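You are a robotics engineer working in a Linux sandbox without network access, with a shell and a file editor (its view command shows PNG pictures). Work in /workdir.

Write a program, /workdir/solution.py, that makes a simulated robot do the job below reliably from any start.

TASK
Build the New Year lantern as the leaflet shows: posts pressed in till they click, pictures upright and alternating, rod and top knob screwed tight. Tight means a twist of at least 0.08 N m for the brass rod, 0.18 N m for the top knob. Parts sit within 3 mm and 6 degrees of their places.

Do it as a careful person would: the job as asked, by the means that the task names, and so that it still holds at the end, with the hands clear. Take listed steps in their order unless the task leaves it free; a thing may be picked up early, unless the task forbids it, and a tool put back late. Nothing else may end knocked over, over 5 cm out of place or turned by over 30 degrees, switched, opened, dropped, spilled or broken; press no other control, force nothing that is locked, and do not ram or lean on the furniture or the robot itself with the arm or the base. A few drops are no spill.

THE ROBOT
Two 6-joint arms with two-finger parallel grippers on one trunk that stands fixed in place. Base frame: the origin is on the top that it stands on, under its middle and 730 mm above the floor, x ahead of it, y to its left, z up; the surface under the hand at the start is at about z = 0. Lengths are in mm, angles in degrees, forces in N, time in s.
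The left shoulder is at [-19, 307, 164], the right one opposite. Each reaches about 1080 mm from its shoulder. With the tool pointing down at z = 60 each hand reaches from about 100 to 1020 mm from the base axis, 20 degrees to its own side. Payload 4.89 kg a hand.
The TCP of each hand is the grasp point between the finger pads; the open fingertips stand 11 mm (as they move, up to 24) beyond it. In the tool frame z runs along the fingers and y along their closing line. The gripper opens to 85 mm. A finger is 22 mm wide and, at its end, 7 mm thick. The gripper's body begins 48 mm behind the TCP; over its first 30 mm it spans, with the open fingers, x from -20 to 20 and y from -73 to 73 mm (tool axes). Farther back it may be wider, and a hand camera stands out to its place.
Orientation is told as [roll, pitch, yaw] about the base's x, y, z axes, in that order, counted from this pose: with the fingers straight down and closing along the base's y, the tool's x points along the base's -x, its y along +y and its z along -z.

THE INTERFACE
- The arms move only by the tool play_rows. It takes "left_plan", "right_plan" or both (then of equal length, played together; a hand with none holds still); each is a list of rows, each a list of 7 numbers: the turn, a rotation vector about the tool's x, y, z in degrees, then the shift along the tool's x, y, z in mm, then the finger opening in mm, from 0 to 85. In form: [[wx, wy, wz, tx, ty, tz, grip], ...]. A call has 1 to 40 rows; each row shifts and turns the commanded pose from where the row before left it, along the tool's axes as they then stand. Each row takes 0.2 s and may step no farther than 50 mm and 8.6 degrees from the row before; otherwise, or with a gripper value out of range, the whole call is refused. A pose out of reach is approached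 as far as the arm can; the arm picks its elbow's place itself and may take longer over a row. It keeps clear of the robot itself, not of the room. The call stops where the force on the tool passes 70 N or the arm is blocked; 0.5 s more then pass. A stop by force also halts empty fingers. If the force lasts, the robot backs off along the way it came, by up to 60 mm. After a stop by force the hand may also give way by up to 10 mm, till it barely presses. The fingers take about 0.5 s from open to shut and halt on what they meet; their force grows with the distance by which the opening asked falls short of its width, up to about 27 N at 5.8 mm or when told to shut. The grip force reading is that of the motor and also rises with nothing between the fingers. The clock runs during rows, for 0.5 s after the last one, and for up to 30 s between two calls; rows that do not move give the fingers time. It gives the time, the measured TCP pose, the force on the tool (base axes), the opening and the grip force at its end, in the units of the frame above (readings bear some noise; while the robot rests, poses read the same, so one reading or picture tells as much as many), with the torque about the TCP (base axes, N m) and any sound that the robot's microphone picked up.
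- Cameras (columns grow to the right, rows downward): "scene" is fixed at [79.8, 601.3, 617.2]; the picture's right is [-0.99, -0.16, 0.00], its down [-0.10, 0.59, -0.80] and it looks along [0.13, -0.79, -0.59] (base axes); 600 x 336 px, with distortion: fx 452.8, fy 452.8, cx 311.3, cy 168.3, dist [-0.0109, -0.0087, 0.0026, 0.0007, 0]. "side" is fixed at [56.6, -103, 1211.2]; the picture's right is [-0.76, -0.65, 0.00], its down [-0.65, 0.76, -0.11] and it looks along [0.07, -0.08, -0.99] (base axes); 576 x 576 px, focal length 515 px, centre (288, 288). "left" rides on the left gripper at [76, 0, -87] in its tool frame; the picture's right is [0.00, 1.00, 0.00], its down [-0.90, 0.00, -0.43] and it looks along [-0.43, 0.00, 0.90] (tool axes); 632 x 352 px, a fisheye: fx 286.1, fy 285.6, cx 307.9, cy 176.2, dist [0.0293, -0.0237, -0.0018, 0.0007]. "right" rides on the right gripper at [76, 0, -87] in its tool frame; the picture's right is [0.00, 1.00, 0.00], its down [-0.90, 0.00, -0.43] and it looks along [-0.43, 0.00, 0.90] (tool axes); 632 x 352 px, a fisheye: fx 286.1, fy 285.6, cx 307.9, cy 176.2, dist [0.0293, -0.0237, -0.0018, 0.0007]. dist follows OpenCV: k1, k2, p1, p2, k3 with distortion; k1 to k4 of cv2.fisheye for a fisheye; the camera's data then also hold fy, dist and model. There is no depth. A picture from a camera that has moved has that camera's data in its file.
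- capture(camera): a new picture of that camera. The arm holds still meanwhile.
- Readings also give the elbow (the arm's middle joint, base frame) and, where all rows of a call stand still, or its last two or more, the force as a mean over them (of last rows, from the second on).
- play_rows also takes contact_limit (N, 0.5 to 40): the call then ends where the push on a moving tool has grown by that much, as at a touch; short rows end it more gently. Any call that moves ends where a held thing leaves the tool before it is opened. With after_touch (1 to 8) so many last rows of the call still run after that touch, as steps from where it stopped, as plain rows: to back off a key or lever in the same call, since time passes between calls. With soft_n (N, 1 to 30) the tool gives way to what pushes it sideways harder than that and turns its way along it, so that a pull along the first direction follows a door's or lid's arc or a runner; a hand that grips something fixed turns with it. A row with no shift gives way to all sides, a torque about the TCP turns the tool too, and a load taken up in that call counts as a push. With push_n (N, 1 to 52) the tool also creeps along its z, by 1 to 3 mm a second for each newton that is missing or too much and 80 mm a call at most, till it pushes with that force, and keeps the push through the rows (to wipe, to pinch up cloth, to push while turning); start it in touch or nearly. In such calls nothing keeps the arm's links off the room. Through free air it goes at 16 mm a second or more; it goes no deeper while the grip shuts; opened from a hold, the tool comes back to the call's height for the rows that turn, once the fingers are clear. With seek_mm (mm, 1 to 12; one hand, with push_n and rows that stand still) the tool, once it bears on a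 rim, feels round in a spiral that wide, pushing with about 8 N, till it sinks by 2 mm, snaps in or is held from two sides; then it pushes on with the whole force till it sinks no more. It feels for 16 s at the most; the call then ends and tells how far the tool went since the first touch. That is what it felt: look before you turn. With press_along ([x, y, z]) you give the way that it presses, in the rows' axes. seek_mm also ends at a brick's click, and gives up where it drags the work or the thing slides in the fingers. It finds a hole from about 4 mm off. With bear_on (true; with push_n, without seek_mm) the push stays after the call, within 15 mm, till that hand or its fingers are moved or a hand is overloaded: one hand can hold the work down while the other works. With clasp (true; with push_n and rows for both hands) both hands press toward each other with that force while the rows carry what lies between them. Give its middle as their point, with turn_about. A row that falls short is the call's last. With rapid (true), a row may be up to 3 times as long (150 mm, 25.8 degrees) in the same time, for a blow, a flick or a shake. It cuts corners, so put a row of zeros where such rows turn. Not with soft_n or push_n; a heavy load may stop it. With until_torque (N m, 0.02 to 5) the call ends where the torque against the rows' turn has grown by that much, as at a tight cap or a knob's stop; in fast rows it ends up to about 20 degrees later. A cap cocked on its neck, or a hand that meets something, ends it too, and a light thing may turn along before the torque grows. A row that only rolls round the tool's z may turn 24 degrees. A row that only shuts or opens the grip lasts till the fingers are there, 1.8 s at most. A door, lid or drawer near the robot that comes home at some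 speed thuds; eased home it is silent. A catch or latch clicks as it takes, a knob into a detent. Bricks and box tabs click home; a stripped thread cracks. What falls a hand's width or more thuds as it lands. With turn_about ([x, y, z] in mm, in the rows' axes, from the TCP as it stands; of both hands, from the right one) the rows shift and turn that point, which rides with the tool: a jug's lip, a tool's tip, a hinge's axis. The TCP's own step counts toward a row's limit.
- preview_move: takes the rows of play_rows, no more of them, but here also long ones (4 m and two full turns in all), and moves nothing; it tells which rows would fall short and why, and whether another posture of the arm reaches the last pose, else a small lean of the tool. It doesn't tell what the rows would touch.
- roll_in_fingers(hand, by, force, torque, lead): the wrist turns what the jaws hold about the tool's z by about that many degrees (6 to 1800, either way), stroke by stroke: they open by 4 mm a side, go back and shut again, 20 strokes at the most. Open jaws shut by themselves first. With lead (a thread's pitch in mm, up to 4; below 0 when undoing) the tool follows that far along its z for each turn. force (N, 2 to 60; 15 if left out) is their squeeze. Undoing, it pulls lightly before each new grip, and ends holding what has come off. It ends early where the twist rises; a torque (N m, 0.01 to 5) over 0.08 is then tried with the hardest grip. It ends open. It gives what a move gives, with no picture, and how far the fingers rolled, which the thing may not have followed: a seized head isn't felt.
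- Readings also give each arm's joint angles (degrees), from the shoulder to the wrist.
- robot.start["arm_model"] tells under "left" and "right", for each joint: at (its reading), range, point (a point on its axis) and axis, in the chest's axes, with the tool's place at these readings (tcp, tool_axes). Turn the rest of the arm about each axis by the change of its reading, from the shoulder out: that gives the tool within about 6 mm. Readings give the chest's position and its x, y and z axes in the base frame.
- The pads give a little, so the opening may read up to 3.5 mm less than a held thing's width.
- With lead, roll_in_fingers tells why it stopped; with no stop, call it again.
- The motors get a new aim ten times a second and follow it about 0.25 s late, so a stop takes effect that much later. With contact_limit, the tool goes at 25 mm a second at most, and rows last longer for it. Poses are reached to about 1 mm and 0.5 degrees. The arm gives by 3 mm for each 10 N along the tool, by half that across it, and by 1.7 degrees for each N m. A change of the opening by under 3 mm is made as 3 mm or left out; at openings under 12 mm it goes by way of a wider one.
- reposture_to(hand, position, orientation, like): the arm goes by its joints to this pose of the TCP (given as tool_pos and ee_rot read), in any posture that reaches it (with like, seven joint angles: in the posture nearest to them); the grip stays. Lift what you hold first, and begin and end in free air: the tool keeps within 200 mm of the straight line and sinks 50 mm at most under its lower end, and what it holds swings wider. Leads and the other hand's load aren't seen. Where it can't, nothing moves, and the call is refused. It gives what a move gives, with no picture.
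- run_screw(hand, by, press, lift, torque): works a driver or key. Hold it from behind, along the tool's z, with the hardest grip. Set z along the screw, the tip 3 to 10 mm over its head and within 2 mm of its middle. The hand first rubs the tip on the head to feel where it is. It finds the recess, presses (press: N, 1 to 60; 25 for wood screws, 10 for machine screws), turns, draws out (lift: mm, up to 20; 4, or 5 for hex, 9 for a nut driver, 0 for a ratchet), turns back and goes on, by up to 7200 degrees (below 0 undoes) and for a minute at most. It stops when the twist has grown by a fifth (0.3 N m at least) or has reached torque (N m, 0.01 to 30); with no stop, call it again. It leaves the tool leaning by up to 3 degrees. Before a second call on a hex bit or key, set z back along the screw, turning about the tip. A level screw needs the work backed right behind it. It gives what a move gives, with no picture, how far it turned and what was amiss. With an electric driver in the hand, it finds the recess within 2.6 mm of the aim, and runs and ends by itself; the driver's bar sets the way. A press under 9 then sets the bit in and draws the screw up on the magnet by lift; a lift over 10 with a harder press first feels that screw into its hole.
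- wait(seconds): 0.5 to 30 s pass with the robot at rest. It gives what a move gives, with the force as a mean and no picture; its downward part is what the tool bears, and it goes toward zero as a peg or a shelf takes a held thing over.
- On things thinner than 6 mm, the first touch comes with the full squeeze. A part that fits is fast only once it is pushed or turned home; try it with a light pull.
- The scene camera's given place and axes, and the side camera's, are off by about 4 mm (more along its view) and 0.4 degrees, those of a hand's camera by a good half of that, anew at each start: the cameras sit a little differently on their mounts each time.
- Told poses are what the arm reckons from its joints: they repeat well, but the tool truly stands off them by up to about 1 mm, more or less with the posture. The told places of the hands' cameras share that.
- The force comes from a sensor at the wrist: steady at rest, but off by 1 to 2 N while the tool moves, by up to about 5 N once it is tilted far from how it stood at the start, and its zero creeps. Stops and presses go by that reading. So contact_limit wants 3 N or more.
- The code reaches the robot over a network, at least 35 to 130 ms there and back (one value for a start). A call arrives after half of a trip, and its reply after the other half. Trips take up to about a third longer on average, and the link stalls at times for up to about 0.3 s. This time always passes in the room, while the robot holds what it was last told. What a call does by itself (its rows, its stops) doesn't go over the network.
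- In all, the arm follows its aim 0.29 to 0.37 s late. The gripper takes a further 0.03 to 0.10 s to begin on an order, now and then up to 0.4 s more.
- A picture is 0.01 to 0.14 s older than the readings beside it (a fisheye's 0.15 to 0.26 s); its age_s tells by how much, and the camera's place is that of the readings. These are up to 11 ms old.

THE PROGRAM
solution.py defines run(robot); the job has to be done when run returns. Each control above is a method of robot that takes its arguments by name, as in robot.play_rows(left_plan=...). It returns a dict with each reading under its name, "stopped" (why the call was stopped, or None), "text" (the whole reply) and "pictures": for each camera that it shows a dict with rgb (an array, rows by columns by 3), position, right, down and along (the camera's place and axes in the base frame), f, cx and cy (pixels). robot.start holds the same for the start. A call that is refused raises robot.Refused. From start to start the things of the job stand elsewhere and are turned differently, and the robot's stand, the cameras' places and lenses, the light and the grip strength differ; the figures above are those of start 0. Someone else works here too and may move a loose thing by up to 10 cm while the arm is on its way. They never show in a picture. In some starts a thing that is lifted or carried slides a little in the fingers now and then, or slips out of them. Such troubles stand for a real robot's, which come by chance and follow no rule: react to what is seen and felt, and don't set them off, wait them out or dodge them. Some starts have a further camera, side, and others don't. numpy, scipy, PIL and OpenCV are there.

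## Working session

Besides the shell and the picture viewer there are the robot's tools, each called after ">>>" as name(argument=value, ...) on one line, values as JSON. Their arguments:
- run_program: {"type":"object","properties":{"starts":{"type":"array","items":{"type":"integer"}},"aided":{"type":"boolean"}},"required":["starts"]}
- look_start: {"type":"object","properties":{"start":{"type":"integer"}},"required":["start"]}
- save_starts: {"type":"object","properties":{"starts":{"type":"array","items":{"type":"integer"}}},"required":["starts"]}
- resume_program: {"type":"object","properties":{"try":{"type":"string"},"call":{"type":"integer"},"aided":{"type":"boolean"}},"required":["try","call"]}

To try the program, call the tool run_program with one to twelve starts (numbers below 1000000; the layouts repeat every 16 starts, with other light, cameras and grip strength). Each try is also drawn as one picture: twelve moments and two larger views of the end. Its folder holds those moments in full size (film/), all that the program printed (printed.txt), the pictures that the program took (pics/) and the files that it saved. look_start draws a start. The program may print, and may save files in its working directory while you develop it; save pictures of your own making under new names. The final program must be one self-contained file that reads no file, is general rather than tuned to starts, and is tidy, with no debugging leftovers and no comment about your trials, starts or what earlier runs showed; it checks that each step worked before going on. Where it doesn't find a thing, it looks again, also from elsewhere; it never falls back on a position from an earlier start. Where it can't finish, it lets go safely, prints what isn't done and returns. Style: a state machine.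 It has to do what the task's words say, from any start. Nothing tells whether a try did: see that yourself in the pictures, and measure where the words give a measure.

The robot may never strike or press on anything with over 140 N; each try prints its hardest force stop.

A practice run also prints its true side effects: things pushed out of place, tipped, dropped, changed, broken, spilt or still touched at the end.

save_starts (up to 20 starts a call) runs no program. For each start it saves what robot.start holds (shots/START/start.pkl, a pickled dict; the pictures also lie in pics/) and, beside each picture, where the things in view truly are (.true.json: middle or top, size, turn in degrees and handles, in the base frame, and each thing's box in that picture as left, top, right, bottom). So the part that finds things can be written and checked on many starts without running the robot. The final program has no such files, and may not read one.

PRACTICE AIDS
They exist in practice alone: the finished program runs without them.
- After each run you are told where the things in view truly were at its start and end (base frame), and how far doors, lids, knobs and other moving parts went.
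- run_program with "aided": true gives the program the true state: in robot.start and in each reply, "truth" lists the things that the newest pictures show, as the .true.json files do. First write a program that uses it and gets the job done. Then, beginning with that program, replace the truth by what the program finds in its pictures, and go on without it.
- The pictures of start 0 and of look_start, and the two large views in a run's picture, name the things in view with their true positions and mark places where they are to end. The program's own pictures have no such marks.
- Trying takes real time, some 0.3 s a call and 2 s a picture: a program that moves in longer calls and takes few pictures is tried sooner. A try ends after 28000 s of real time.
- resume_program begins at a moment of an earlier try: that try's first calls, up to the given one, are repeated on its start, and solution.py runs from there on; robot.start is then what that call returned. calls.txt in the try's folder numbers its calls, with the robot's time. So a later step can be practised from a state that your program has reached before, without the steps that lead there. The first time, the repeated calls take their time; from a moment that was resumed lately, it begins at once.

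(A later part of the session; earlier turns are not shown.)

```bash
cd /workdir; cat src/g_plan.py
```

```text
# ---------------------------------------------------------------- choosing grips

PAD = np.array([(x, 0, z) for x in np.linspace(-11, 11, 12) for z in np.linspace(-36, 0, 19)])
ANY_YAW = [flat((0, 0), yaw) for yaw in range(0, 360, 15)]
ANY_LEAN = (0, 15, -15, 30, -30, 45, -45, -60)
SIDE_LEANS = (45, -45, 60, -60, 30, -30, 0)
TOW_LEANS = (0, -25, 25, -40, 40, -50, 50)
COMFORT = vec(7, 14, 12)
BACK_OFF = 55.0
# The rack's slots are open at their ends, so a pane can only turn the rack on the spot or pull it along its length.
PANE_STEPS = (flat((0, 16)), flat((0, -16)), flat((0, 0), 10), flat((0, 0), -10))
ALL_STEPS = (*PANE_STEPS, flat((16, 0)), flat((-16, 0)))


def lengthwise(kind, *heights):
    """Places along a part that lies, named by their heights on it when it stands."""
    return [flat((kind.height / 2 - z, 0), yaw) for z in heights for yaw in (0, 180)]


def crosswise(*ys):
    return [flat((0, y), yaw) for y in ys for yaw in (-90, 90)]


# How to take a part that rests so: its width there, the heights between which the pads lie, the places and leans
# of the hand, and how much wider than the part the fingers open.
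Hold = collections.namedtuple("Hold", "kinds width low top places leans spare rest", defaults=[Pose()])
HOLDS = [
    Hold([BASE], 8, 27.5, 37, ANY_YAW, ANY_LEAN, 26),
    Hold([ROD], 14, 118, 155, ANY_YAW, ANY_LEAN[:-1], 18),
    Hold([RING], 58, 1.5, 10, ANY_YAW, (-60, -66, -54, 0, 30, -30), 18),
    Hold([TUBE], 55, 32, 70, ANY_YAW, (-60, -66, -54, 45, 55, 0, 25, -25, -42), 20),
    Hold([POST], 14, 68, 101, ANY_YAW, ANY_LEAN[:-1], 14),
    Hold([CROWN], 34.6, 1.5, 10, [side_place(k) @ turned for k in range(6) for turned in ANY_YAW[::12]],
         (-33, 33, -42, 42, -24, 24), 14),
    Hold(PANES, 4, 105, 126, ANY_YAW[::12], (-20, 20, -28, 28, -36, 36, -45, 45), 11),
    Hold([ROOF], 33, 44.5, 56, ANY_YAW, ANY_LEAN, 20),
    Hold([JADE], 30, 1.5, 10, ANY_YAW, ANY_LEAN, 20),
    Hold([KNOB], 28, 2, 16, ANY_YAW, ANY_LEAN, 20),
    Hold([STAND], 78, 3, 20, crosswise(-74, 74), TOW_LEANS, 7),
    Hold([RACK], 62, 10, 30, crosswise(-72, -36, 0, 36, 72), TOW_LEANS, 16)]
FALLEN_HOLDS = [
    Hold([ROD], 14, 1.2, 10, lengthwise(ROD, 95), SIDE_LEANS, 14, ROD.lying),
    Hold([TUBE], 55, 15.5, 32, lengthwise(TUBE, 45), SIDE_LEANS, 20, TUBE.lying),
    Hold([POST], 14, 1.2, 10, lengthwise(POST, 84, 55, 28), SIDE_LEANS, 14, POST.lying),
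    Hold([KNOB], 28, 5, 16, lengthwise(KNOB, 8), SIDE_LEANS, 20, KNOB.lying),
    Hold(PANES, 52, 0.5, 4, lengthwise(BLOSSOM, 95, 63, 118), SIDE_LEANS, 14, BLOSSOM.lying),
    Hold(PANES, 4, 36, 52, lengthwise(BLOSSOM, 105, 70), SIDE_LEANS, 14, Pose((63, 0, 26), ON_SIDE))]

Grip = collections.namedtuple("Grip", "tool width opening cost")
Move = collections.namedtuple("Move", "grip goal way_in way_out merit")
Tow = collections.namedtuple("Tow", "handle grip way_in path")


def tow_path(start, steps, linked, lack):
    """A short chain of linked poses, made of these steps, to one that lacks nothing; or None."""
    queue, seen = [(0, 0, 0, [start], None)], {(0, 0, 0)}
    while queue and len(seen) < 3000:
        *_, cost, path, last = heapq.heappop(queue)
        for step in steps:
            pose = path[-1] @ step
            cell = tuple(np.rint(vec((pose.p - start.p)[:2], wrap(pose.yaw - start.yaw)) / 10))
            fresh = cell not in seen
            seen.add(cell)
            if fresh and linked(path[-1], pose):
                spent, left = cost + (1 if step is last else 3), lack(pose)
                if left <= 0:
                    return path + [pose]
                heapq.heappush(queue, (spent + left / 10, len(seen), spent, path + [pose], step))
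    return None


def pinch(place, low, top, lean, width):
    """The tool pose whose pads reach down to low and have the place in the middle of what they touch below top."""
    axes = tool_axes(place.yaw, lean)
    pad = (PAD + fingertip(width) * UP) @ axes.T
    floor = pad[:, 2].min()
    touching = pad[pad[:, 2] < floor + top - low]
    return Pose(vec(place.p[:2] - touching[:, :2].mean(0), low - floor), axes)


def symmetries(kind):
    return ANY_YAW[::len(ANY_YAW) // kind.fold] if kind.fold else ANY_YAW


@functools.cache
def upright_grips(kind):
    """The ways to take a part that stands upright, as tool poses in its own frame."""
    return [Grip(pinch(place, hold.low, hold.top, lean, hold.width), hold.width, hold.width + hold.spare, 0.04 * rank)
            for hold in HOLDS if kind in hold.kinds for place in hold.places for rank, lean in enumerate(hold.leans)]


@functools.cache
def fallen_grips(kind):
    """The same for a part that has fallen over."""
    grips = []
    for hold in (hold for hold in FALLEN_HOLDS if kind in hold.kinds):
        for (spot, place), (rank, lean) in itertools.product(enumerate(hold.places), enumerate(hold.leans)):
            tool = hold.rest.inverse() @ pinch(place, hold.low, hold.top, lean, hold.width)
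            if solid_gaps(placed(tool, HAND_BODY), kind.blocks).min() > 3:
                grips += [Grip(turned @ tool, hold.width, hold.width + hold.spare, 0.04 * rank + 0.12 * (spot // 2))
                          for turned in symmetries(kind)]
    return grips


def from_above(tool, grip):
    """Whether the hand points down, with its fingers about level and clear of the table."""
    if tool.R[2, 2] > -0.3 or abs(tool.R[2, 1]) > 0.5:
        return False
    corner = vec(-11, -grip.opening / 2 - 7) @ np.abs(tool.R[2, :2]) + fingertip(grip.width) * tool.R[2, 2]
    return tool.p[2] + corner > 0.2


def grips_on(thing):
    pose, kind = thing.pose, thing.kind
    grips = upright_grips(kind) * (pose.tilt < 75) + fallen_grips(kind) * (pose.tilt > 15)
    return [grip for grip in grips if from_above(pose @ grip.tool, grip)]


def pose_key(pose):
    return np.rint(np.append(pose.p, 100 * pose.R) + 0.123).astype(int).tobytes()


def alike(a, b):
    return norm(a.p - b.p) < 25 and np.trace(a.R.T @ b.R) > 2.94


class Planner:
    """Chooses how to take a thing so that it can also be put where it has to go."""

    def __init__(self, arm, world):
        self.arm, self.world = arm, world
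        self.failed = []

    def judge(self, opening, ignore):
        """A function that tells how comfortably the hand gets through some tool poses; below 0 it doesn't."""
        room, known = self.world.room(opening, ignore=ignore), {}
        low, high = self.world.swing_range(self.arm.joints[0], ignore)

        def comfort(tool):
            key = pose_key(tool)
            if key not in known:
                q = joints_for(tool)
                barred = q is None or not low < q[0] < high or any(alike(tool, bad) for bad in self.failed)
                known[key] = -1.0 if barred else float(np.min((room(q) - (0.5, 2, 0)) / COMFORT))
            return known[key]

        def merit(tools):
            values = []
            for tool in tools:
                values.append(min(comfort(tool), 2.0))
                if values[-1] < 0:
                    return -1.0
            return min(*values, 1.0) + 0.15 * np.mean(values)

        return merit

    @staticmethod
    def way(tool, merit, up):
        """The merit of going straight up from the tool pose and of the better way to back off, and that way."""
        straight = [tool + z * UP for z in np.linspace(5, up, 2 + int(up / 45))]
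        if joints_for(tool - 4 * UP) is None or merit(straight) < 0:
            return -1.0, UP
        return max(((merit(straight + [tool + along * s for s in (BACK_OFF / 2, BACK_OFF)]), along)
                    for along in (UP, -tool.R[:, 2])), key=lambda pair: pair[0])

    def lift(self, thing):
        """How far a thing has to go straight up to come free of what it stands in or on."""
        points, solids = np.vstack([thing.points, thing.pose.p]), self.world.known(self.world.group(thing))
        under = footprint_gaps(points, solids, nearest=False) < 0
        return 20 + (solids[:, 8] - points[:, 2:])[under].max(initial=0)

    def judges(self, thing, grips):
        return {opening: self.judge(opening, self.world.group(thing)) for opening in {grip.opening for grip in grips}}

    def placings(self, thing, goals, rise, upright, grips):
        """The moves that bring the thing, once held, down from rise above one of the goals; the best first."""
        judges, known, moves = self.judges(thing, grips), {}, []
        for grip, goal in itertools.product(grips, goals):
            tool, merit = goal @ grip.tool, judges[grip.opening]
            if not from_above(tool, grip) or upright and tool.R[2, 2] > -0.999:
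                continue
            key = (grip.opening, pose_key(tool))
            if key not in known:
                value, way_out = self.way(tool, merit, rise)
                if upright and value >= 0:
                    rolled = [Pose(tool.p + 5 * UP, yawed(angle) @ tool.R) for angle in range(-100, 101, 20)]
                    value = min(value, merit(rolled))
                known[key] = (value - abs(joints_for(tool + 5 * UP)[6]) / 1200, way_out) if value >= 0 else None
            if known[key]:
                moves.append(Move(grip, goal, UP, known[key][1], max(0.0, known[key][0])))
        return sorted(moves, key=lambda move: -move.merit)

    def takings(self, thing):
        """The grips by which the thing can be lifted, each with its merit and the way to come at it."""
        grips, pose, lift = grips_on(thing), thing.pose, self.lift(thing)
        judges = self.judges(thing, grips)
        takings = [(grip, *self.way(pose @ grip.tool, judges[grip.opening], lift)) for grip in grips]
        return [taking for taking in takings if taking[1] >= 0]

    def in_reach(self, thing, holder, pose):
        """Whether a thing could be lifted with ease, were its holder at this pose."""
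        start = holder.pose
        holder.put(pose)
        merits = [merit for _, merit, _ in self.takings(thing)]
        holder.put(start)
        return max(merits, default=0) > 0.5

    def moves(self, thing, goals, rise, upright=False):
        """The moves that lift the thing and bring it down from rise above one of the goals; the best first."""
        if thing is self.arm.held:
            return self.placings(thing, goals, rise, upright, [self.arm.grip._replace(tool=thing.seat.inverse())])
        takings, moves = {grip: (merit, way_in) for grip, merit, way_in in self.takings(thing)}, []
        for move in self.placings(thing, goals, rise, upright, list(takings)):
            taking, way_in = takings[move.grip]
            merit = 0.7 * min(taking, move.merit) + 0.15 * (taking + move.merit)
            moves.append(move._replace(way_in=way_in, merit=merit * (1 - move.grip.cost)))
        return sorted(moves, key=lambda move: -move.merit)

    def reaches(self, tool, opening):
        """Whether there is a plain route from where the arm is to this tool pose."""
        return find_route(self.arm.joints, joints_for(tool), self.world.room(opening), tries=0) is not None

    def passable(self, thing, moves, rise):
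        """The best of the moves for which there are routes to the thing and with it to the goal, or None."""
        held, lift, rejected = thing is self.arm.held, self.lift(thing), []
        for move in moves:
            taking, giving = thing.pose @ move.grip.tool, move.goal @ move.grip.tool
            if len(rejected) > 24:
                break
            if any(alike(tool, bad) for bad in rejected for tool in (taking, giving)):
                continue
            room = self.world.room_holding(thing, move.grip.tool.inverse(), move.grip.width)
            lifted = self.arm.joints if held else joints_for(taking + lift * UP)
            if not held and not self.reaches(taking + BACK_OFF * move.way_in, move.grip.opening):
                rejected.append(taking)
            elif find_route(lifted, joints_for(giving + rise * UP), room, tries=0) is None:
                rejected.append(giving)
            else:
                return move
        return None

    def tow(self, holder, handles, lack, table_edge, ignore=()):
        """How to slide a holder by one of the handles to a pose that lacks nothing, were some things out of the way.

        Where no one grip gets it there, this is the first leg of the way. None where there is no way.
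        """
        start, group, opening = holder.pose, self.world.group(holder), upright_grips(handles[0].kind)[0].opening
        steps = ALL_STEPS if holder in handles else PANE_STEPS
        others = np.vstack([self.world.solids([*group, *ignore]), solid((0, 0), 0, 62), solid(ARM_BASE, 0, 85),
                            solid((300, table_edge - 470), 0, 0, (600, 500))])
        others = others[footprint_gaps(start.p[None], others, nearest=False)[0] < 420]
        rim = holder.kind.skin[holder.kind.skin[:, 2] == 0]
        least = min(6.0, footprint_gaps(start(rim), others).min() - 1)
        towing = self.judge(opening, [*group, *ignore])
        riders = np.vstack([holder.kind.blocks] + [rider.solids(rider.seat) for rider in group[1:]])

        def clear(_, pose):
            return footprint_gaps(pose(rim), others).min() >= least

        def holds(tow, pose):
            tool = pose @ start.inverse() @ tow.handle.pose @ tow.grip.tool
            return (towing([tool, tool + BACK_OFF * UP]) >= 0 and
                    solid_gaps(arm_balls(chain(joints_for(tool))[0]), solids_at(pose, riders)).min() > 2)

        def path_by(tows):
            linked = lambda a, b: clear(a, b) and any(holds(tow, b) and holds(tow, a) for tow in tows)
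            return tow_path(start, steps, linked, lack)

        def reached(tow):
            return ignore or self.reaches(tow.handle.pose @ tow.grip.tool + BACK_OFF * tow.way_in, opening)

        def leg(tow, path):
            return tow._replace(path=list(itertools.takewhile(functools.partial(holds, tow), path)))

        free, rated = tow_path(start, steps, clear, lack), []
        for handle in handles if free else ():
            taking = self.judge(opening, [handle, *ignore])
            for grip in grips_on(handle):
                merit, way_in = self.way(handle.pose @ grip.tool, taking, 10)
                tow = Tow(handle, grip, way_in, None)
                rated.append((merit, merit + holds(tow, free[-1]) - norm(handle.pose.p - start.p) / 400, tow))
        takeable = [tow for merit, _, tow in sorted(rated, key=lambda entry: -entry[1]) if merit >= 0]
        for tow in filter(reached, takeable[:10 if steps is PANE_STEPS else 3]):
            path = path_by([tow])
            if path:
                return tow._replace(path=path)
        path = takeable and steps is ALL_STEPS and path_by([tow for *_, tow in rated])
        legs = sorted((leg(tow, path) for tow in takeable if path), key=lambda tow: -len(tow.path))
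        return next((tow for tow in legs if len(tow.path) > 1 and reached(tow)), None)
```

```bash
cd /workdir; cat src/h_hand.py; cat ex/dbg.py ex/sab.py; cat mkr.sh pr.sh
```

```text
# ---------------------------------------------------------------- handling the parts

NUDGES = [reach * heading(angle + 40 * reach) for reach in (0.7, 1.4, 2.1) for angle in (0, 180, 60, 240, 120, 300)]
SLIDES = np.linspace(0 * UP, -20 * UP, 21)
HOVER = 24.0


class Hand:
    """Takes, fits, presses and screws the parts."""

    def __init__(self, arm, eye, planner):
        self.arm, self.eye, self.planner, self.world = arm, eye, planner, arm.world
        self.doubt = 1.0

    def go(self, tool):
        try:
            self.arm.travel(tool)
        except Trouble as trouble:
            self.planner.failed += [] if isinstance(trouble, Missing) else [tool]
            raise

    def approach(self, thing, grip, way_in):
        """Brings the open fingers near the thing and measures it from there; a pane is not looked at edge-on."""
        arm, eye, near = self.arm, self.eye, thing.pose @ grip.tool + BACK_OFF * way_in
        arm.opening = grip.opening
        if thing.kind in PANES and grip.width < 10:
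            room, asides = arm.room(), [near + side * near.R[:, 1] + 10 * UP for side in (-40, 40, -25, 25)]
            near = next((tool for tool in asides if np.all(room(joints_for(tool)) > (10, 6, 4))), near)
        self.go(near)
        view = eye.snap()
        if thing.holder is None:
            turns = range(-6, 7, 2) if thing.kind.fold or thing.pose.tilt > 15 else (0,)
            eye.confirm(view, thing, disc(3 if thing.just_found else 16, 1.25), turns)
            return
        eye.confirm(view, thing.holder, disc(12, 1.5), (-4, -2, 0, 2, 4))
        play = thing.kind in PANES
        along_slot = np.outer(np.linspace(-12, 12, 25) * play, thing.pose.R[:, 0])
        eye.confirm(view, thing, along_slot, slack=vec(3, 0.4, 0, 0.5, 0.1, 0.3) * play)

    def close_on(self, thing, grip, way_in):
        """Closes the fingers on a thing that has just been measured."""
        arm, tool = self.arm, thing.pose @ grip.tool
        arm.ease(tool + (BACK_OFF - 8) * way_in)
        if not arm.line(tool, 5, contact_limit=5) and norm(arm.tool.p - tool.p) > 1.5:
            arm.shift(BACK_OFF / 2 * way_in, 10)
            self.planner.failed.append(tool + 5 * UP)
            raise Missing(thing, "cannot be reached as it seemed")
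        gently = thing.kind is TUBE or thing.kind in PANES and grip.width > 10
        arm.set_fingers(grip.width - 3.5 if gently else 0)
        note("grasp", thing, grip, arm)
        if not max(0.6, arm.opening + 0.6, grip.width - 5) < arm.gap < grip.width + 3:
            arm.set_fingers(grip.opening)
            arm.shift(BACK_OFF * way_in, 15)
            raise Missing(thing, "is not between the fingers")

    def take(self, thing, grip, way_in):
        """Measures a thing, grips it and lifts it free."""
        arm = self.arm
        self.approach(thing, grip, way_in)
        lift, self.doubt = self.planner.lift(thing), 1.0 if thing.pose.tilt < 4 else 2.5
        self.close_on(thing, grip, way_in)
        meant, found = grip.tool.inverse(), arm.tool.inverse() @ thing.pose
        swivel = turn(rotvec_of(found.R @ meant.R.T) * (0, 1, 0))
        thing.put(arm.tool @ Pose((found.p[0], meant.p[1], found.p[2]), swivel @ meant.R), arm)
        arm.held, arm.grip = thing, grip
        arm.least_gap = max(arm.opening + 0.25 * (arm.gap - arm.opening), arm.gap - 3)
        arm.shift(lift * UP, 10)

    def let_go(self, pose, holder=None):
        thing, self.arm.held = self.arm.held, None
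        thing.put(pose, holder)
        self.arm.set_fingers(self.arm.grip.opening)

    def draw_back(self):
        """Lifts the hand, with what it holds, out of whatever it may be in, but no farther than to a touch."""
        arm = self.arm
        arm.aim = arm.tool
        if not arm.held and arm.gap > arm.opening + 1:
            arm.set_fingers(arm.gap + 10)
        if arm.room()(arm.joints)[0] < 15:
            arm.shift((self.planner.lift(arm.held) if arm.held else 40) * UP, 5, contact_limit=8)

    def tow(self, holder, tow):
        """Slides a holder over the table."""
        arm = self.arm
        self.approach(tow.handle, tow.grip, tow.way_in)
        self.close_on(tow.handle, tow.grip, tow.way_in)
        hold = holder.pose.inverse() @ arm.tool
        tools = [holder.pose @ tow.path[0].inverse() @ pose @ hold for pose in tow.path]
        arm.play([a.towards(b, k / 4) for a, b in zip(tools, tools[1:]) for k in (1, 2, 3, 4)], contact_limit=10)
        pose = arm.tool @ hold.inverse()
        holder.put(flat(pose.p, pose.yaw))
        arm.set_fingers(tow.grip.opening)
        arm.shift(BACK_OFF * UP, 12)
        self.eye.confirm(self.eye.snap(), holder, disc(14, 1.5), range(-6, 7, 2))

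    def measure_held(self, view, gauged=False):
        """Finds how the held thing sits in the fingers: as it was taken, or slid down in them."""
        thing, doubt = self.arm.held, self.doubt
        taken, height = thing.seat, thing.pose.p[2]
        turns, twist = (np.arange(-15, 16, 1.5), 2) if thing.kind is ROOF else ((0,), 0.5 * bool(thing.kind.fold))
        slid = not gauged and self.eye.measure([view], thing, SLIDES, turns, doubt * vec(0.3, 0.3, 3, 0.2, 0.2, twist))
        if not slid or thing.pose.p[2] > height - 2.5 and doubt == 1:
            thing.seat = taken
            if not self.eye.measure([view], thing, disc(0), turns, doubt * vec(0.8, 0.8, 0.2, 0.3, 0.3, twist)):
                raise Trouble(f"the {thing.kind.name} is not seen in the fingers")

    def gauge(self, pose):
        """Touches the held thing down at a pose that lies on a known surface, which tells how far it hangs down."""
        arm, tool = self.arm, self.tool_for(pose)
        arm.ease(tool + (arm.aim.p[2] - tool.p[2]) * UP)
        above = arm.aim
        self.lower(tool, limit=4, beyond=6)
        arm.held.put(arm.held.pose + (pose.p[2] - arm.held.pose.p[2]) * UP, arm)
        arm.line(above, 10)

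    def tool_for(self, pose):
        """The tool pose that holds the held thing at this pose."""
        return pose @ self.arm.held.seat.inverse()

    def lower(self, tool, gates=(), limit=5.0, beyond=1.5):
        """Goes straight down to the tool pose, slowly past the gates; gives the height at which a touch stopped it."""
        heights, z = [], self.arm.aim.p[2] - tool.p[2]
        while z > -beyond:
            z = max(-beyond, z - np.clip(np.abs(z - vec(gates, 0)).min() - 4, 1.2, 4.8))
            heights.append(z)
        self.arm.play([tool + z * UP for z in heights], contact_limit=limit)
        note("lower", self.arm, tool)
        return self.arm.tool.p[2] - tool.p[2]

    def feel_in(self, goal, gates, beyond, within):
        """Lowers the held thing to its goal, and feels round where it catches on a rim. Gives the tool pose there."""
        arm, caught = self.arm, math.inf
        tool = centre = self.tool_for(goal)
        stretch = vec(2, 0.8, 0) if arm.held.kind in PANES else 1.0
        while True:
            left = self.lower(tool, vec(gates, caught), beyond=beyond)
            if left < max(within, min(gates, default=0) - 3.5):
                return tool
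            if left < caught - 3:
                caught, centre, nudges = left, tool, list(NUDGES)
            if not nudges:
                raise Trouble(f"the {arm.held.kind.name} does not go in")
            tool = centre + goal.R @ (nudges.pop(0) * stretch)
            arm.play([arm.aim + 3 * UP] + 2 * [tool + (caught + 3) * UP])

    def press(self, top, force):
        """Presses straight down on a point with the shut fingertips; tells whether it snapped."""
        arm = self.arm
        merit = self.planner.judge(0, ())
        tools = [Pose(top + fingertip(0) * UP, tool_axes(yaw)) for yaw in range(0, 360, 15)]
        tool = max(tools, key=lambda at: merit([at + z * UP for z in (12, 30, 50)]) - at.gap_to(arm.tool)[1] / 400)
        arm.opening, arm.snapped = 0.0, False
        self.go(tool + 30 * UP)
        arm.ease(tool + 8 * UP)
        self.lower(tool, limit=6, beyond=12)
        for push in (force * 0.5, force * 0.75, force):
            if not arm.snapped:
                arm.play([arm.aim] * 8, push_n=push)
        arm.line(tool + 45 * UP, 15)
        return arm.snapped

    def screw(self, torque):
        """Turns what is between the fingers, and leaves them open; tells whether it came this tight."""
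        arm = self.arm
        for _ in range(5):
            arm.reply = arm.robot.roll_in_fingers(hand="right", by=1080, force=15, torque=torque, lead=1.25)
            arm.aim, arm.opening = arm.tool, min(arm.gap, 85.0)
            note("screw", arm)
            why = arm.reply["stopped"] or ""
            if "torque asked for" in why or "nothing" in why:
                return "torque asked for" in why
        return False


# ======== debugging hooks
import pickle, time, traceback, sys, os
np.set_printoptions(precision=1, suppress=True, linewidth=200)
D = dict(calls=0, truth=[], t=0, n=0, job=None, takes={})
NAMES = {'base': 'lantern base', 'crown': 'lantern crown', 'roof': 'lantern roof', 'rod': 'brass rod', 'post': 'lantern post'}
SABOTAGE = {}
class Spy:
    def __init__(s, robot): s._r = robot; s.start = robot.start; s.Refused = robot.Refused
    def __getattr__(s, name):
        f = getattr(s._r, name)
        def g(**k):
            if name == 'play_rows' and D.get('drop') is not None and len(k['right_plan']) > 4:
                rows = k['right_plan']; n = int(D.pop('drop') * (len(rows) - 3)); g0 = rows[0][6]; wide = min(85, D['job'].arm.gap + 14); say('  SABOTAGE row', n, 'of', len(rows))
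                k['right_plan'] = rows[:n] + [row[:6] + [wide] for row in rows[n:n + 2]] + [[0] * 6 + [wide]] * 2 + [[0] * 6 + [g0]] * 3
            r = f(**k); D['calls'] += 1; D['t'] = r.get('t', D['t'])
            if name == 'capture': D['truth'] = r.get('truth', []); D['pic'] = D['calls']
            return r
        return g
def dump(job):
    W = job.world; ix = lambda h: None if h is None else 'arm' if h is job.arm else W.things.index(h)
    return dict(things=[(ix(t.holder), t.seat and (t.seat.p, t.seat.R)) for t in W.things], tool=(job.arm.tool.p, job.arm.tool.R), q=job.arm.joints,
                mount=(job.eye.mount.p, job.eye.mount.R), clutter=W.clutter, fixed=W.fixed, edge=job.table_edge, tracks=job.tracks,
                home={W.things.index(h): (p.p, p.R) for h, p in job.homes.items()}, gap=job.arm.gap, opening=job.arm.opening, calls=D['calls'], truth=D['truth'])
def say(*a): print(f"[{D['calls']} {D['t']:.0f}s]", *a)
def off_truth(thing, pose):
    c = pose((0, 0, thing.kind.height / 2)); T = [t for t in D['truth'] if t['name'] == NAMES.get(thing.kind.name, thing.kind.name)]
    if not T: return ''
    t = min(T, key=lambda t: norm(vec(t['centre']) - c)); per = 360 / thing.kind.fold if thing.kind.fold else 0
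    return f"err {c - t['centre']} yaw {wrap(pose.yaw - t['yaw'], per) if per else 0:.0f} tilt {pose.tilt:.1f}/{t['tilt']}"
REC = []
def note(tag, *a):
    if tag == 'play':
        r = a[0].reply
        if r['stopped']: say('  stop:', r['stopped'][:110].replace('the force on the tool changed by as much as was asked', 'LIM').split('; the comm')[0], 'F', a[0].force, 'p', a[0].tool.p)
        if 'heard' in r['text']: say('  ', r['text'][r['text'].index('heard'):][:40].split('\n')[0])
    elif tag == 'measure':
        thing, pose, on_edges, tone, views, shape, found = a
        say(f"  see {thing.kind.name} {'ok' if found else 'NO'} q {on_edges:.2f} tone {tone if tone is None else round(tone, 2)} moved {pose.p - thing.pose.p} {wrap(pose.yaw - thing.pose.yaw):.1f}", off_truth(thing, pose))
        REC.append(dict(dump(D['job']), thing=D['job'].world.things.index(thing), pose=(pose.p, pose.R), q_edges=on_edges, tone=tone, pic=D['pic'], state=D['state']))
    elif tag == 'candidates':
        thing, centre, reach, guesses, views, found = a
        for merit, seen in found[:3]:
            say(f"  cand {thing.kind.name} {merit:.2f} q {seen.on_edges:.2f} tone {seen.tone and round(seen.tone, 2)} at {seen.pose(thing.kind.middle)} z {seen.pose.R[:, 2]}", off_truth(thing, seen.pose))
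        REC.append(dict(dump(D['job']), thing=None, state='cand', what=D['job'].world.things.index(thing), centre=centre, reach=reach, guesses=[(g.p, g.R) for g in guesses], views=[v.rec for v in views], found=[(m, (s.pose.p, s.pose.R), s.on_edges, s.tone) for m, s in found]))
    elif tag == 'calibrate': say('  calibrate q %.2f' % a[2], 'mount', a[3].p, np.round(rotvec_of(a[3].R) * 10) , off_truth(a[0], a[1]))
    elif tag == 'grasp': say('  grasp', a[0].kind.name, 'gap', a[2].gap, 'F', a[2].force, 'off', a[2].tool.p - a[2].aim.p)
    elif tag == 'lower': say('  lower', a[0].tool.p - a[1].p, 'F', a[0].force)
    elif tag == 'screw': say('  screw', a[0].reply['stopped'], a[0].tool.p, {k: v for k, v in a[0].reply.items() if 'roll' in k or k in ('right_torque', 'right_finger_gap')})
    elif tag == 'stock': D.setdefault('stock', {})[a[0].kind.name] = f"{a[0].kind.name[:5]} {a[1].p[0]:.0f},{a[1].p[1]:.0f} {a[2]:.2f}"
    elif tag == 'site': say('  site', a[0], round(a[1], 2))
    elif tag == 'move':
        t = a[0].pose @ a[1].grip.tool; g = a[1].goal @ a[1].grip.tool
        say('  move', a[0].kind.name, a[0].pose.p, 'z', np.round(t.R[:, 2] * 10), 'to', a[1].goal.p, 'z', np.round(g.R[:, 2] * 10), 'merit %.2f' % a[1].merit, 'w', a[1].grip.width)
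    elif tag == 'check': say('  check', a[0].kind.name, a[1], '%.1f' % a[2])
    elif tag == 'state':
        D['job'], D['state'] = a[0], a[1].__name__
        if D.get('stock'): say('  stock', '; '.join(D.pop('stock').values()))
        say(D['state'], f'cpu {time.process_time():.0f}')
        REC.append(dict(dump(a[0]), state=D['state'], thing=None))
    else: say('  ' + tag, *a)
_snap = Eye.snap
def snap(self, hand='right'):
    view = _snap(self, hand)
    view.rec = dict(pic=D['pic'], tool=(view.tool.p, view.tool.R), gap=self.arm.gap, q=self.arm.joints, mount=(self.mount.p, self.mount.R))
    return view
Eye.snap = snap
_take = Hand.take
def take(self, thing, grip, way_in):
    _take(self, thing, grip, way_in)
    name = thing.kind.name; n = D['takes'][name] = D['takes'].get(name, 0) + 1
    how = D['plan'].get((name, n))
    D['drop'] = how
Hand.take = take
_run = run
def run(robot):
    D['plan'] = SABOTAGE.get(int(os.getcwd().split('start')[-1]), {})
    try: _run(Spy(robot))
    except Exception: traceback.print_exc(file=sys.stdout)
    finally: pickle.dump(REC, open('rec.pkl', 'wb'))
SABOTAGE = {5: {('post', 2): 0.05, ('post', 6): 0.5}, 6: {('blossom pane', 1): 0.05, ('bamboo pane', 2): 0.4}, 11: {('rod', 1): 0.05, ('top knob', 1): 0.2},
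            13: {('light ring', 1): 0.15, ('shade tube', 1): 0.1, ('crown', 1): 0.15, ('roof', 1): 0.1, ('jade ring', 1): 0.2},
            14: {('post', 1): 0.15, ('blossom pane', 3): 0.15}, 15: {('post', 4): 0.95, ('bamboo pane', 3): 0.95}}
#!/bin/bash
# mkr.sh [extra-file]
cat src/[a-z]_*.py ex/dbg.py $1 > solution.py
python -m py_compile solution.py; date
#!/bin/bash
d=$(ls -d runs/* | tail -1); [ -n "$1" ] && d=$(ls -d runs/$1* | tail -1); [ -d "runs/$1" ] && d=runs/$1
sed -E "s/stopped in row ([0-9]*) .right hand.: the force on the tool changed by as much as was asked; the commanded pose now lies on the row.s line, as far along as the tool got/LIM\\1/g" $d/printed.txt | cut -c1-${2:-260}; echo $d; tail -1 $d/calls.txt
```

```bash
cd /workdir; sed -n 1,290p src/k_job.py
```

```text
# ---------------------------------------------------------------- the job

class Step(collections.namedtuple("Step", "kind seats entry gates arrival short torque proud", defaults=(0, 0, 3.5))):
    """Where a part goes. Seats and heights are in the frame of what takes it.

    The part is carried to the height arrival, first meets what takes it at entry and passes tight openings at the
    gates. The fingers stop short of the seat by so much, and a screwed part is then tightened to the torque.
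    It counts as seated where it seems to stand less than proud above its seat.
    """

    def above(self, height):
        """A height, counted from where the fingers stop."""
        return np.subtract(height, self.seats[0].p[2] + self.short)

    @property
    def column(self):
        """How far the hand comes straight down, and whether it must stand upright."""
        return self.above(self.arrival), self.torque > 0


def on_axis(z):
    return [flat((0, 0), 0, z)]


def pane_step(kind, sides):
    return Step(kind, [side_place(k, BASE_TOP - 12) for k in sides], ROOF_SEAT, (ROOF_SEAT, BASE_TOP), 170, 8.7, 0, 7)


ROD_TOP, ROOF_SEAT = BASE_TOP + 175, CROWN_SEAT + 10
OVER_ROD = ROD_TOP + 30
POST_SEATS = [flat(POST_CIRCLE * heading(60 * k), 0, BASE_TOP - 10) for k in range(6)]
STEPS = [Step(ROD, on_axis(BASE_TOP), 37, (), 70, 8.3, 0.11),
         Step(RING, on_axis(BASE_TOP), ROD_TOP, (ROD_TOP, ROD_TOP - 20), OVER_ROD, proud=4),
         Step(TUBE, on_axis(BASE_TOP + 10), ROD_TOP, (BASE_TOP + 20,), OVER_ROD, proud=7),
         *6 * [Step(POST, POST_SEATS, BASE_TOP, (BASE_TOP,), 160, 2, proud=6)],
         Step(CROWN, on_axis(CROWN_SEAT), 132, (132, 128), OVER_ROD),
         *3 * [pane_step(BLOSSOM, (0, 2, 4))],
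         *3 * [pane_step(BAMBOO, (1, 3, 5))],
         Step(ROOF, on_axis(ROOF_SEAT), ROD_TOP, (ROD_TOP - 35, ROD_TOP - 55, 140), OVER_ROD),
         Step(JADE, on_axis(ROOF_SEAT + 56), ROD_TOP, (ROD_TOP,), OVER_ROD),
         Step(KNOB, on_axis(ROOF_SEAT + 66), ROD_TOP, (), OVER_ROD, 7.4, 0.23)]
SHELVINGS = ([Step(kind, [slot], 30, (30,), 150) for kind in PANES for slot in RACK_SLOTS] +
             [Step(POST, [hole], 20, (20,), 150) for hole in POST_HOLES] + [Step(ROD, [ROD_HOLE], 20, (20,), 60)])
LEAST_SCORE = {ROOF: 0.42, CROWN: 0.5, BASE: 0.45, RACK: 0.24, STAND: 0.25, TUBE: 0.35, RING: 0.3, JADE: 0.2,
               KNOB: 0.38}
PATIENCE = 7
AT_HOME = vec(40, 23)

# A part's trip by a move to a place, and the state that follows it.
Errand = collections.namedtuple("Errand", "part step move place then")


def on_table(kind, poses):
    level = poses[0].p[2]
    return Step(kind, poses, level + 20, (level + 12,), level + 35)


class Job:
    """The state machine: each state does one piece of work and gives the next state.

    After a trouble the work goes on from the stage that it was in.
    """

    def __init__(self, robot):
        self.world = World()
        self.arm = Arm(robot, self.world)
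        self.eye = Eye(self.arm, self.world)
        self.planner = Planner(self.arm, self.world)
        self.hand = Hand(self.arm, self.eye, self.planner)
        self.loose = {kind: Thing(kind) for kind in LEAST_SCORE}
        self.base, self.rack, self.stand = (self.loose[kind] for kind in (BASE, RACK, STAND))
        self.world.things = [*self.loose.values(), Thing(ROD, self.stand, ROD_HOLE),
                             *[Thing(POST, self.stand, hole) for hole in POST_HOLES],
                             *[Thing(PANES[k // 3], self.rack, slot) for k, slot in enumerate(RACK_SLOTS)]]
        self.views, self.table_edge = [], TABLE_LOW[1]
        self.homes, self.tracks = {}, NO_SOLIDS
        self.stage, self.troubles, self.missing = self.wake, 0, None
        self.errand = self.origin = self.unpressed = None

    def work(self):
        state = self.stage
        while state:
            note("state", self, state)
            try:
                state = state()
            except (Trouble, self.arm.robot.Refused) as trouble:
                print(f"Trouble: {trouble}.")
                self.troubles, self.missing = self.troubles + 1, getattr(trouble, "thing", None)
                state = self.recover
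        self.report()

    def report(self):
        undone = [f"the {step.kind.name} is not in place" for step in STEPS[self.built:]]
        undone += ["a post has not clicked"] * bool(self.unpressed)
        undone += [f"the {holder.kind.name} is not back in its place" for holder in self.astray()]
        print(f"Not done: {'; '.join(dict.fromkeys(undone))}." if undone else "The lantern is built.")

    # ---- finding the things

    def wake(self):
        """Raises both arms without swinging them, the left one looking about on its way out of the work."""
        arm = self.arm
        swing, roll = arm.joints[[0, 6]]
        if arm.joints[1] < -60:
            for lift, bend in ((-55, 25), (-30, 15), (0, 20)):
                arm.reposture("right", vec(swing, lift, 0, bend, lift + bend, 90, roll))
            arm.reposture("right", vec(40, 0, 0, 20, 20, 90, 40))
        else:
            arm.shift(max(0, 400 - arm.tool.p[2]) * UP)
        swing, roll = vec(arm.reply["left_joint angles"])[[0, 6]]
        for posture in ((0, 0, 70, 70, 90, roll), (0, 0, 70, 60, 100, 10), (-10, 0, 50, 15, 95, 10)):
            arm.reposture("left", vec(swing, posture))
            self.views.append(self.eye.snap("left"))
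        arm.reposture("left", vec(swing, -20, 0, 40, 20, 90, 10))
        self.world.fixed = np.vstack([MAST, left_arm_balls(vec(arm.reply["left_joint angles"]))])
        return self.survey

    def survey(self):
        """Looks over the table; the shoulder only swings once the tall things near it are known."""
        self.stage = self.survey
        seen, near = np.zeros(len(TABLE_SPOTS)), 1 + 2 * (np.linalg.norm(TABLE_SPOTS - ARM_BASE, axis=1) < 380)
        for _ in range(3):
            self.views += self.eye.look_round(4, seen, self.arm.joints[:1], near)
            self.take_stock()
            if self.rack.pose and self.stand.pose:
                self.views += self.eye.look_round(5, seen, None, near)
                self.take_stock()
                break
        if not (self.rack.pose and self.stand.pose):
            raise Trouble("the rack and the stand were not both found")
        return self.clear_rack

    def take_stock(self):
        """Finds every loose thing in the views, and what else stands on the table."""
        evidence, taken = Evidence(self.views), NO_SOLIDS
        for thing in self.loose.values():
            thing.put(None)
        for kind, thing in self.loose.items():
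            riders = [(rider.kind, rider.seat) for rider in self.world.group(thing)[1:]]
            yaws = range(0, 360, 12) if riders else range(0, 60, 10) if kind.fold else (0,)
            pose, score = evidence.best(riders or [(kind, Pose())], yaws, taken)
            note("stock", thing, pose, score)
            if score > LEAST_SCORE[kind]:
                thing.put(pose)
                taken = np.vstack([taken, thing.solids()])
        for thing in self.loose.values():
            if thing.pose and thing.kind.fold:
                self.eye.settle_on(self.views, thing)
        self.world.clutter, self.table_edge = clutter_seen(self.views, self.world.known())

    # ---- choosing errands

    def goals(self, part, step, holder):
        """The poses at which the fingers may leave the part: those of the step's seats that no like part takes."""
        seats = [holder.pose @ seat if holder else seat for seat in step.seats]
        taken = [thing.pose(part.kind.middle) for thing in self.world.things
                 if thing.pose and thing is not part and thing.kind.blocks is part.kind.blocks]
        return [seat @ turned + step.short * UP for seat in seats for turned in symmetries(part.kind)
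                if all(norm(seat(part.kind.middle) - middle) > 20 for middle in taken)]

    def moves(self, part, step, holder):
        return self.planner.moves(part, self.goals(part, step, holder), *step.column)

    def plan(self, part, step, holder, moves=None):
        """The errand that does the step with this part, or None."""
        move = self.planner.passable(part, moves or self.moves(part, step, holder), step.column[0])
        if move is None:
            return None
        place = Thing(part.kind)
        place.put(move.goal, holder)
        return Errand(part, step, move, place, self.stage)

    def free_spots(self, thing, radius, keep_out=NO_SOLIDS):
        """The thing's own place and others, as far as they are clear out to the radius, and the room beyond that."""
        spots = np.array([(x, y, 0) for x in range(0, 720, 12) for y in range(-1140, 400, 12)], float)
        spots = np.vstack([thing.pose.p * (1, 1, 0), spots])
        others = np.vstack([self.world.solids(self.world.group(thing)), solid((0, 0), 0, 70), solid(ARM_BASE, 0, 100),
                            self.tracks, keep_out])
        gaps = np.minimum(footprint_gaps(spots, others), spots[:, 1] - self.table_edge - 30) - radius
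        return spots[gaps > 0], gaps[gaps > 0]

    def resting_steps(self, thing, keep_out):
        """Steps that put a thing aside, each with what then holds it: its holder, upright on the table, or lying."""
        kind, pose = thing.kind, thing.pose
        shelf = self.rack if kind in PANES else self.stand
        yield from ((step, shelf) for step in SHELVINGS if step.kind is kind and thing.holder is not shelf)
        rests = [(Pose(), kind.radius, (pose.yaw,))] * (kind not in PANES)
        rests += [(kind.lying, kind.height / 2, range(0, 360, 30))] * bool(kind.lying and pose.tilt > 15)
        for rest, radius, yaws in rests:
            spots, gaps = self.free_spots(thing, radius + 14, keep_out)
            away, out = np.linalg.norm(spots - pose.p, axis=1), np.linalg.norm((spots - ARM_BASE)[:, :2], axis=1)
            cost = 0.2 * away + 1000 * (away < 30) + 2 * np.maximum(0, 350 - out) + np.maximum(0, out - 620)
            cost -= np.minimum(gaps, 56)
            for _ in range(min(8, len(cost))):
                spot = spots[cost.argmin()]
                cost[np.linalg.norm(spots - spot, axis=1) < 60] += 1000
                yield on_table(kind, [flat(spot, yaw) @ rest for yaw in yaws]), None

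    def parking(self, thing, keep_out=NO_SOLIDS, suits=lambda: True):
        """An errand that puts a thing aside where, if it then stands, it suits; or None."""
        start = thing.holder, thing.seat
        if thing is not self.arm.held and not self.planner.takings(thing):
            return None
        for step, holder in self.resting_steps(thing, keep_out):
            goals, held, self.arm.held = self.goals(thing, step, holder), self.arm.held, None
            thing.put(goals[0] if goals else thing.pose, holder)
            suited = goals and (thing.pose.tilt > 15 or suits())
            (thing.holder, thing.seat), self.arm.held = start, held
            errand = suited and self.plan(thing, step, holder)
            if errand:
                return errand
        return None

    def detour(self, errand):
        """Sets out on an errand that only prepares the work; those count against the patience."""
        self.troubles, self.errand = self.troubles + 1, errand
        return self.fetch if self.troubles <= PATIENCE else self.recover

    # ---- making room

    def shoulder_gap(self, holder, pose):
        """The room between the swinging shoulder and what the holder holds, were it at this pose."""
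        edges = [rider.seat((x * rider.kind.radius, 0, 0)) for rider in self.world.group(holder)[1:] for x in (-1, 0, 1)]
        away = np.linalg.norm((pose(np.reshape(edges, (-1, 3))) - ARM_BASE)[:, :2], axis=1)
        return away.min(initial=1e3) - SHOULDER_SWEEP

    def plan_tow(self, holder, lack, ignore=()):
        panes = self.world.group(holder)[1:] if holder is self.rack else []
        return self.planner.tow(holder, panes or [holder], lack, self.table_edge, ignore)

    def make_room(self, holder, suits=lambda pose: True):
        """Slides a holder out of the shoulder's sweep to a pose that suits, or sets out to move a part that hinders
        that. Gives the next state, or None where neither can be done."""
        riders = self.world.group(holder)[1:]

        def lack(pose):
            off_mast = min(norm((pose @ rider.seat).p[:2]) for rider in riders)
            return max(0, 150 - off_mast, 12 - self.shoulder_gap(holder, pose)) or float(not suits(pose))

        tow = self.plan_tow(holder, lack)
        if tow:
            self.troubles += 1
            self.homes.setdefault(holder, holder.pose)
            self.tracks = np.vstack([self.tracks, *map(holder.solids, [holder.pose] + tow.path)])
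            self.hand.tow(holder, tow)
            return self.stage if self.troubles <= PATIENCE else self.recover
        near = [thing for thing in self.loose.values() if thing.pose and not thing.holder and
                thing not in (self.rack, self.stand) and len(self.world.group(thing)) == 1]
        for thing in sorted(near, key=lambda thing: norm(thing.pose.p - holder.pose.p))[:4]:
            tow = self.plan_tow(holder, lack, [thing])
            errand = tow and self.parking(thing, np.vstack([holder.solids(pose) for pose in tow.path]))
            if errand:
                return self.detour(errand)
        return None

    def clear_rack(self):
        self.stage = self.clear_rack
        return self.shoulder_gap(self.rack, self.rack.pose) < 5 and self.make_room(self.rack) or self.place_base

    def rehearse(self):
        """The least merit among the best moves of all the steps, were the lantern built where the base now stands."""
        kept, least = [(thing, thing.holder, thing.seat) for thing in self.world.things], 2.0
        for step in STEPS:
            parts = self.parts_for(step)
            part, moves = self.choose(step, [part for part in parts if part.pose] or parts)
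            if not (moves and moves[0].merit > 0.75) and part.pose:
                goals = self.goals(part, step, self.base)
                moves = self.planner.placings(part, goals, *step.column, upright_grips(step.kind))
                least = least if moves else -1.0
            if least < 0:
                break
            least = min([least] + [move.merit for move in moves[:1]])
            part.put(moves[0].goal - step.short * UP if moves else self.base.pose @ step.seats[0], self.base)
        for thing, holder, seat in kept:
            thing.holder, thing.seat = holder, seat
        return least

    def place_base(self):
        """Chooses a pose for the base at which every step can be done, and sets out to take it there."""
        self.stage, base, start = self.place_base, self.base, self.base.pose
        if not start:
            raise Missing(base, "has not been seen")
        spots, gaps = self.free_spots(base, BASE.radius + 4)
        away, out = np.linalg.norm(spots - start.p, axis=1), np.linalg.norm((spots - ARM_BASE)[:, :2], axis=1)
        cost = (0.1 * away - 45 * (away < 1) + 1.2 * np.maximum(0, 365 - out) + 0.15 * np.maximum(0, out - 520) -
                0.8 * np.minimum(gaps, 26) + np.maximum(0, 290 - np.linalg.norm(spots, axis=1)))
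        cost[(out < 305) | (out > 800)] = math.inf
        best = (0.0, None)
```

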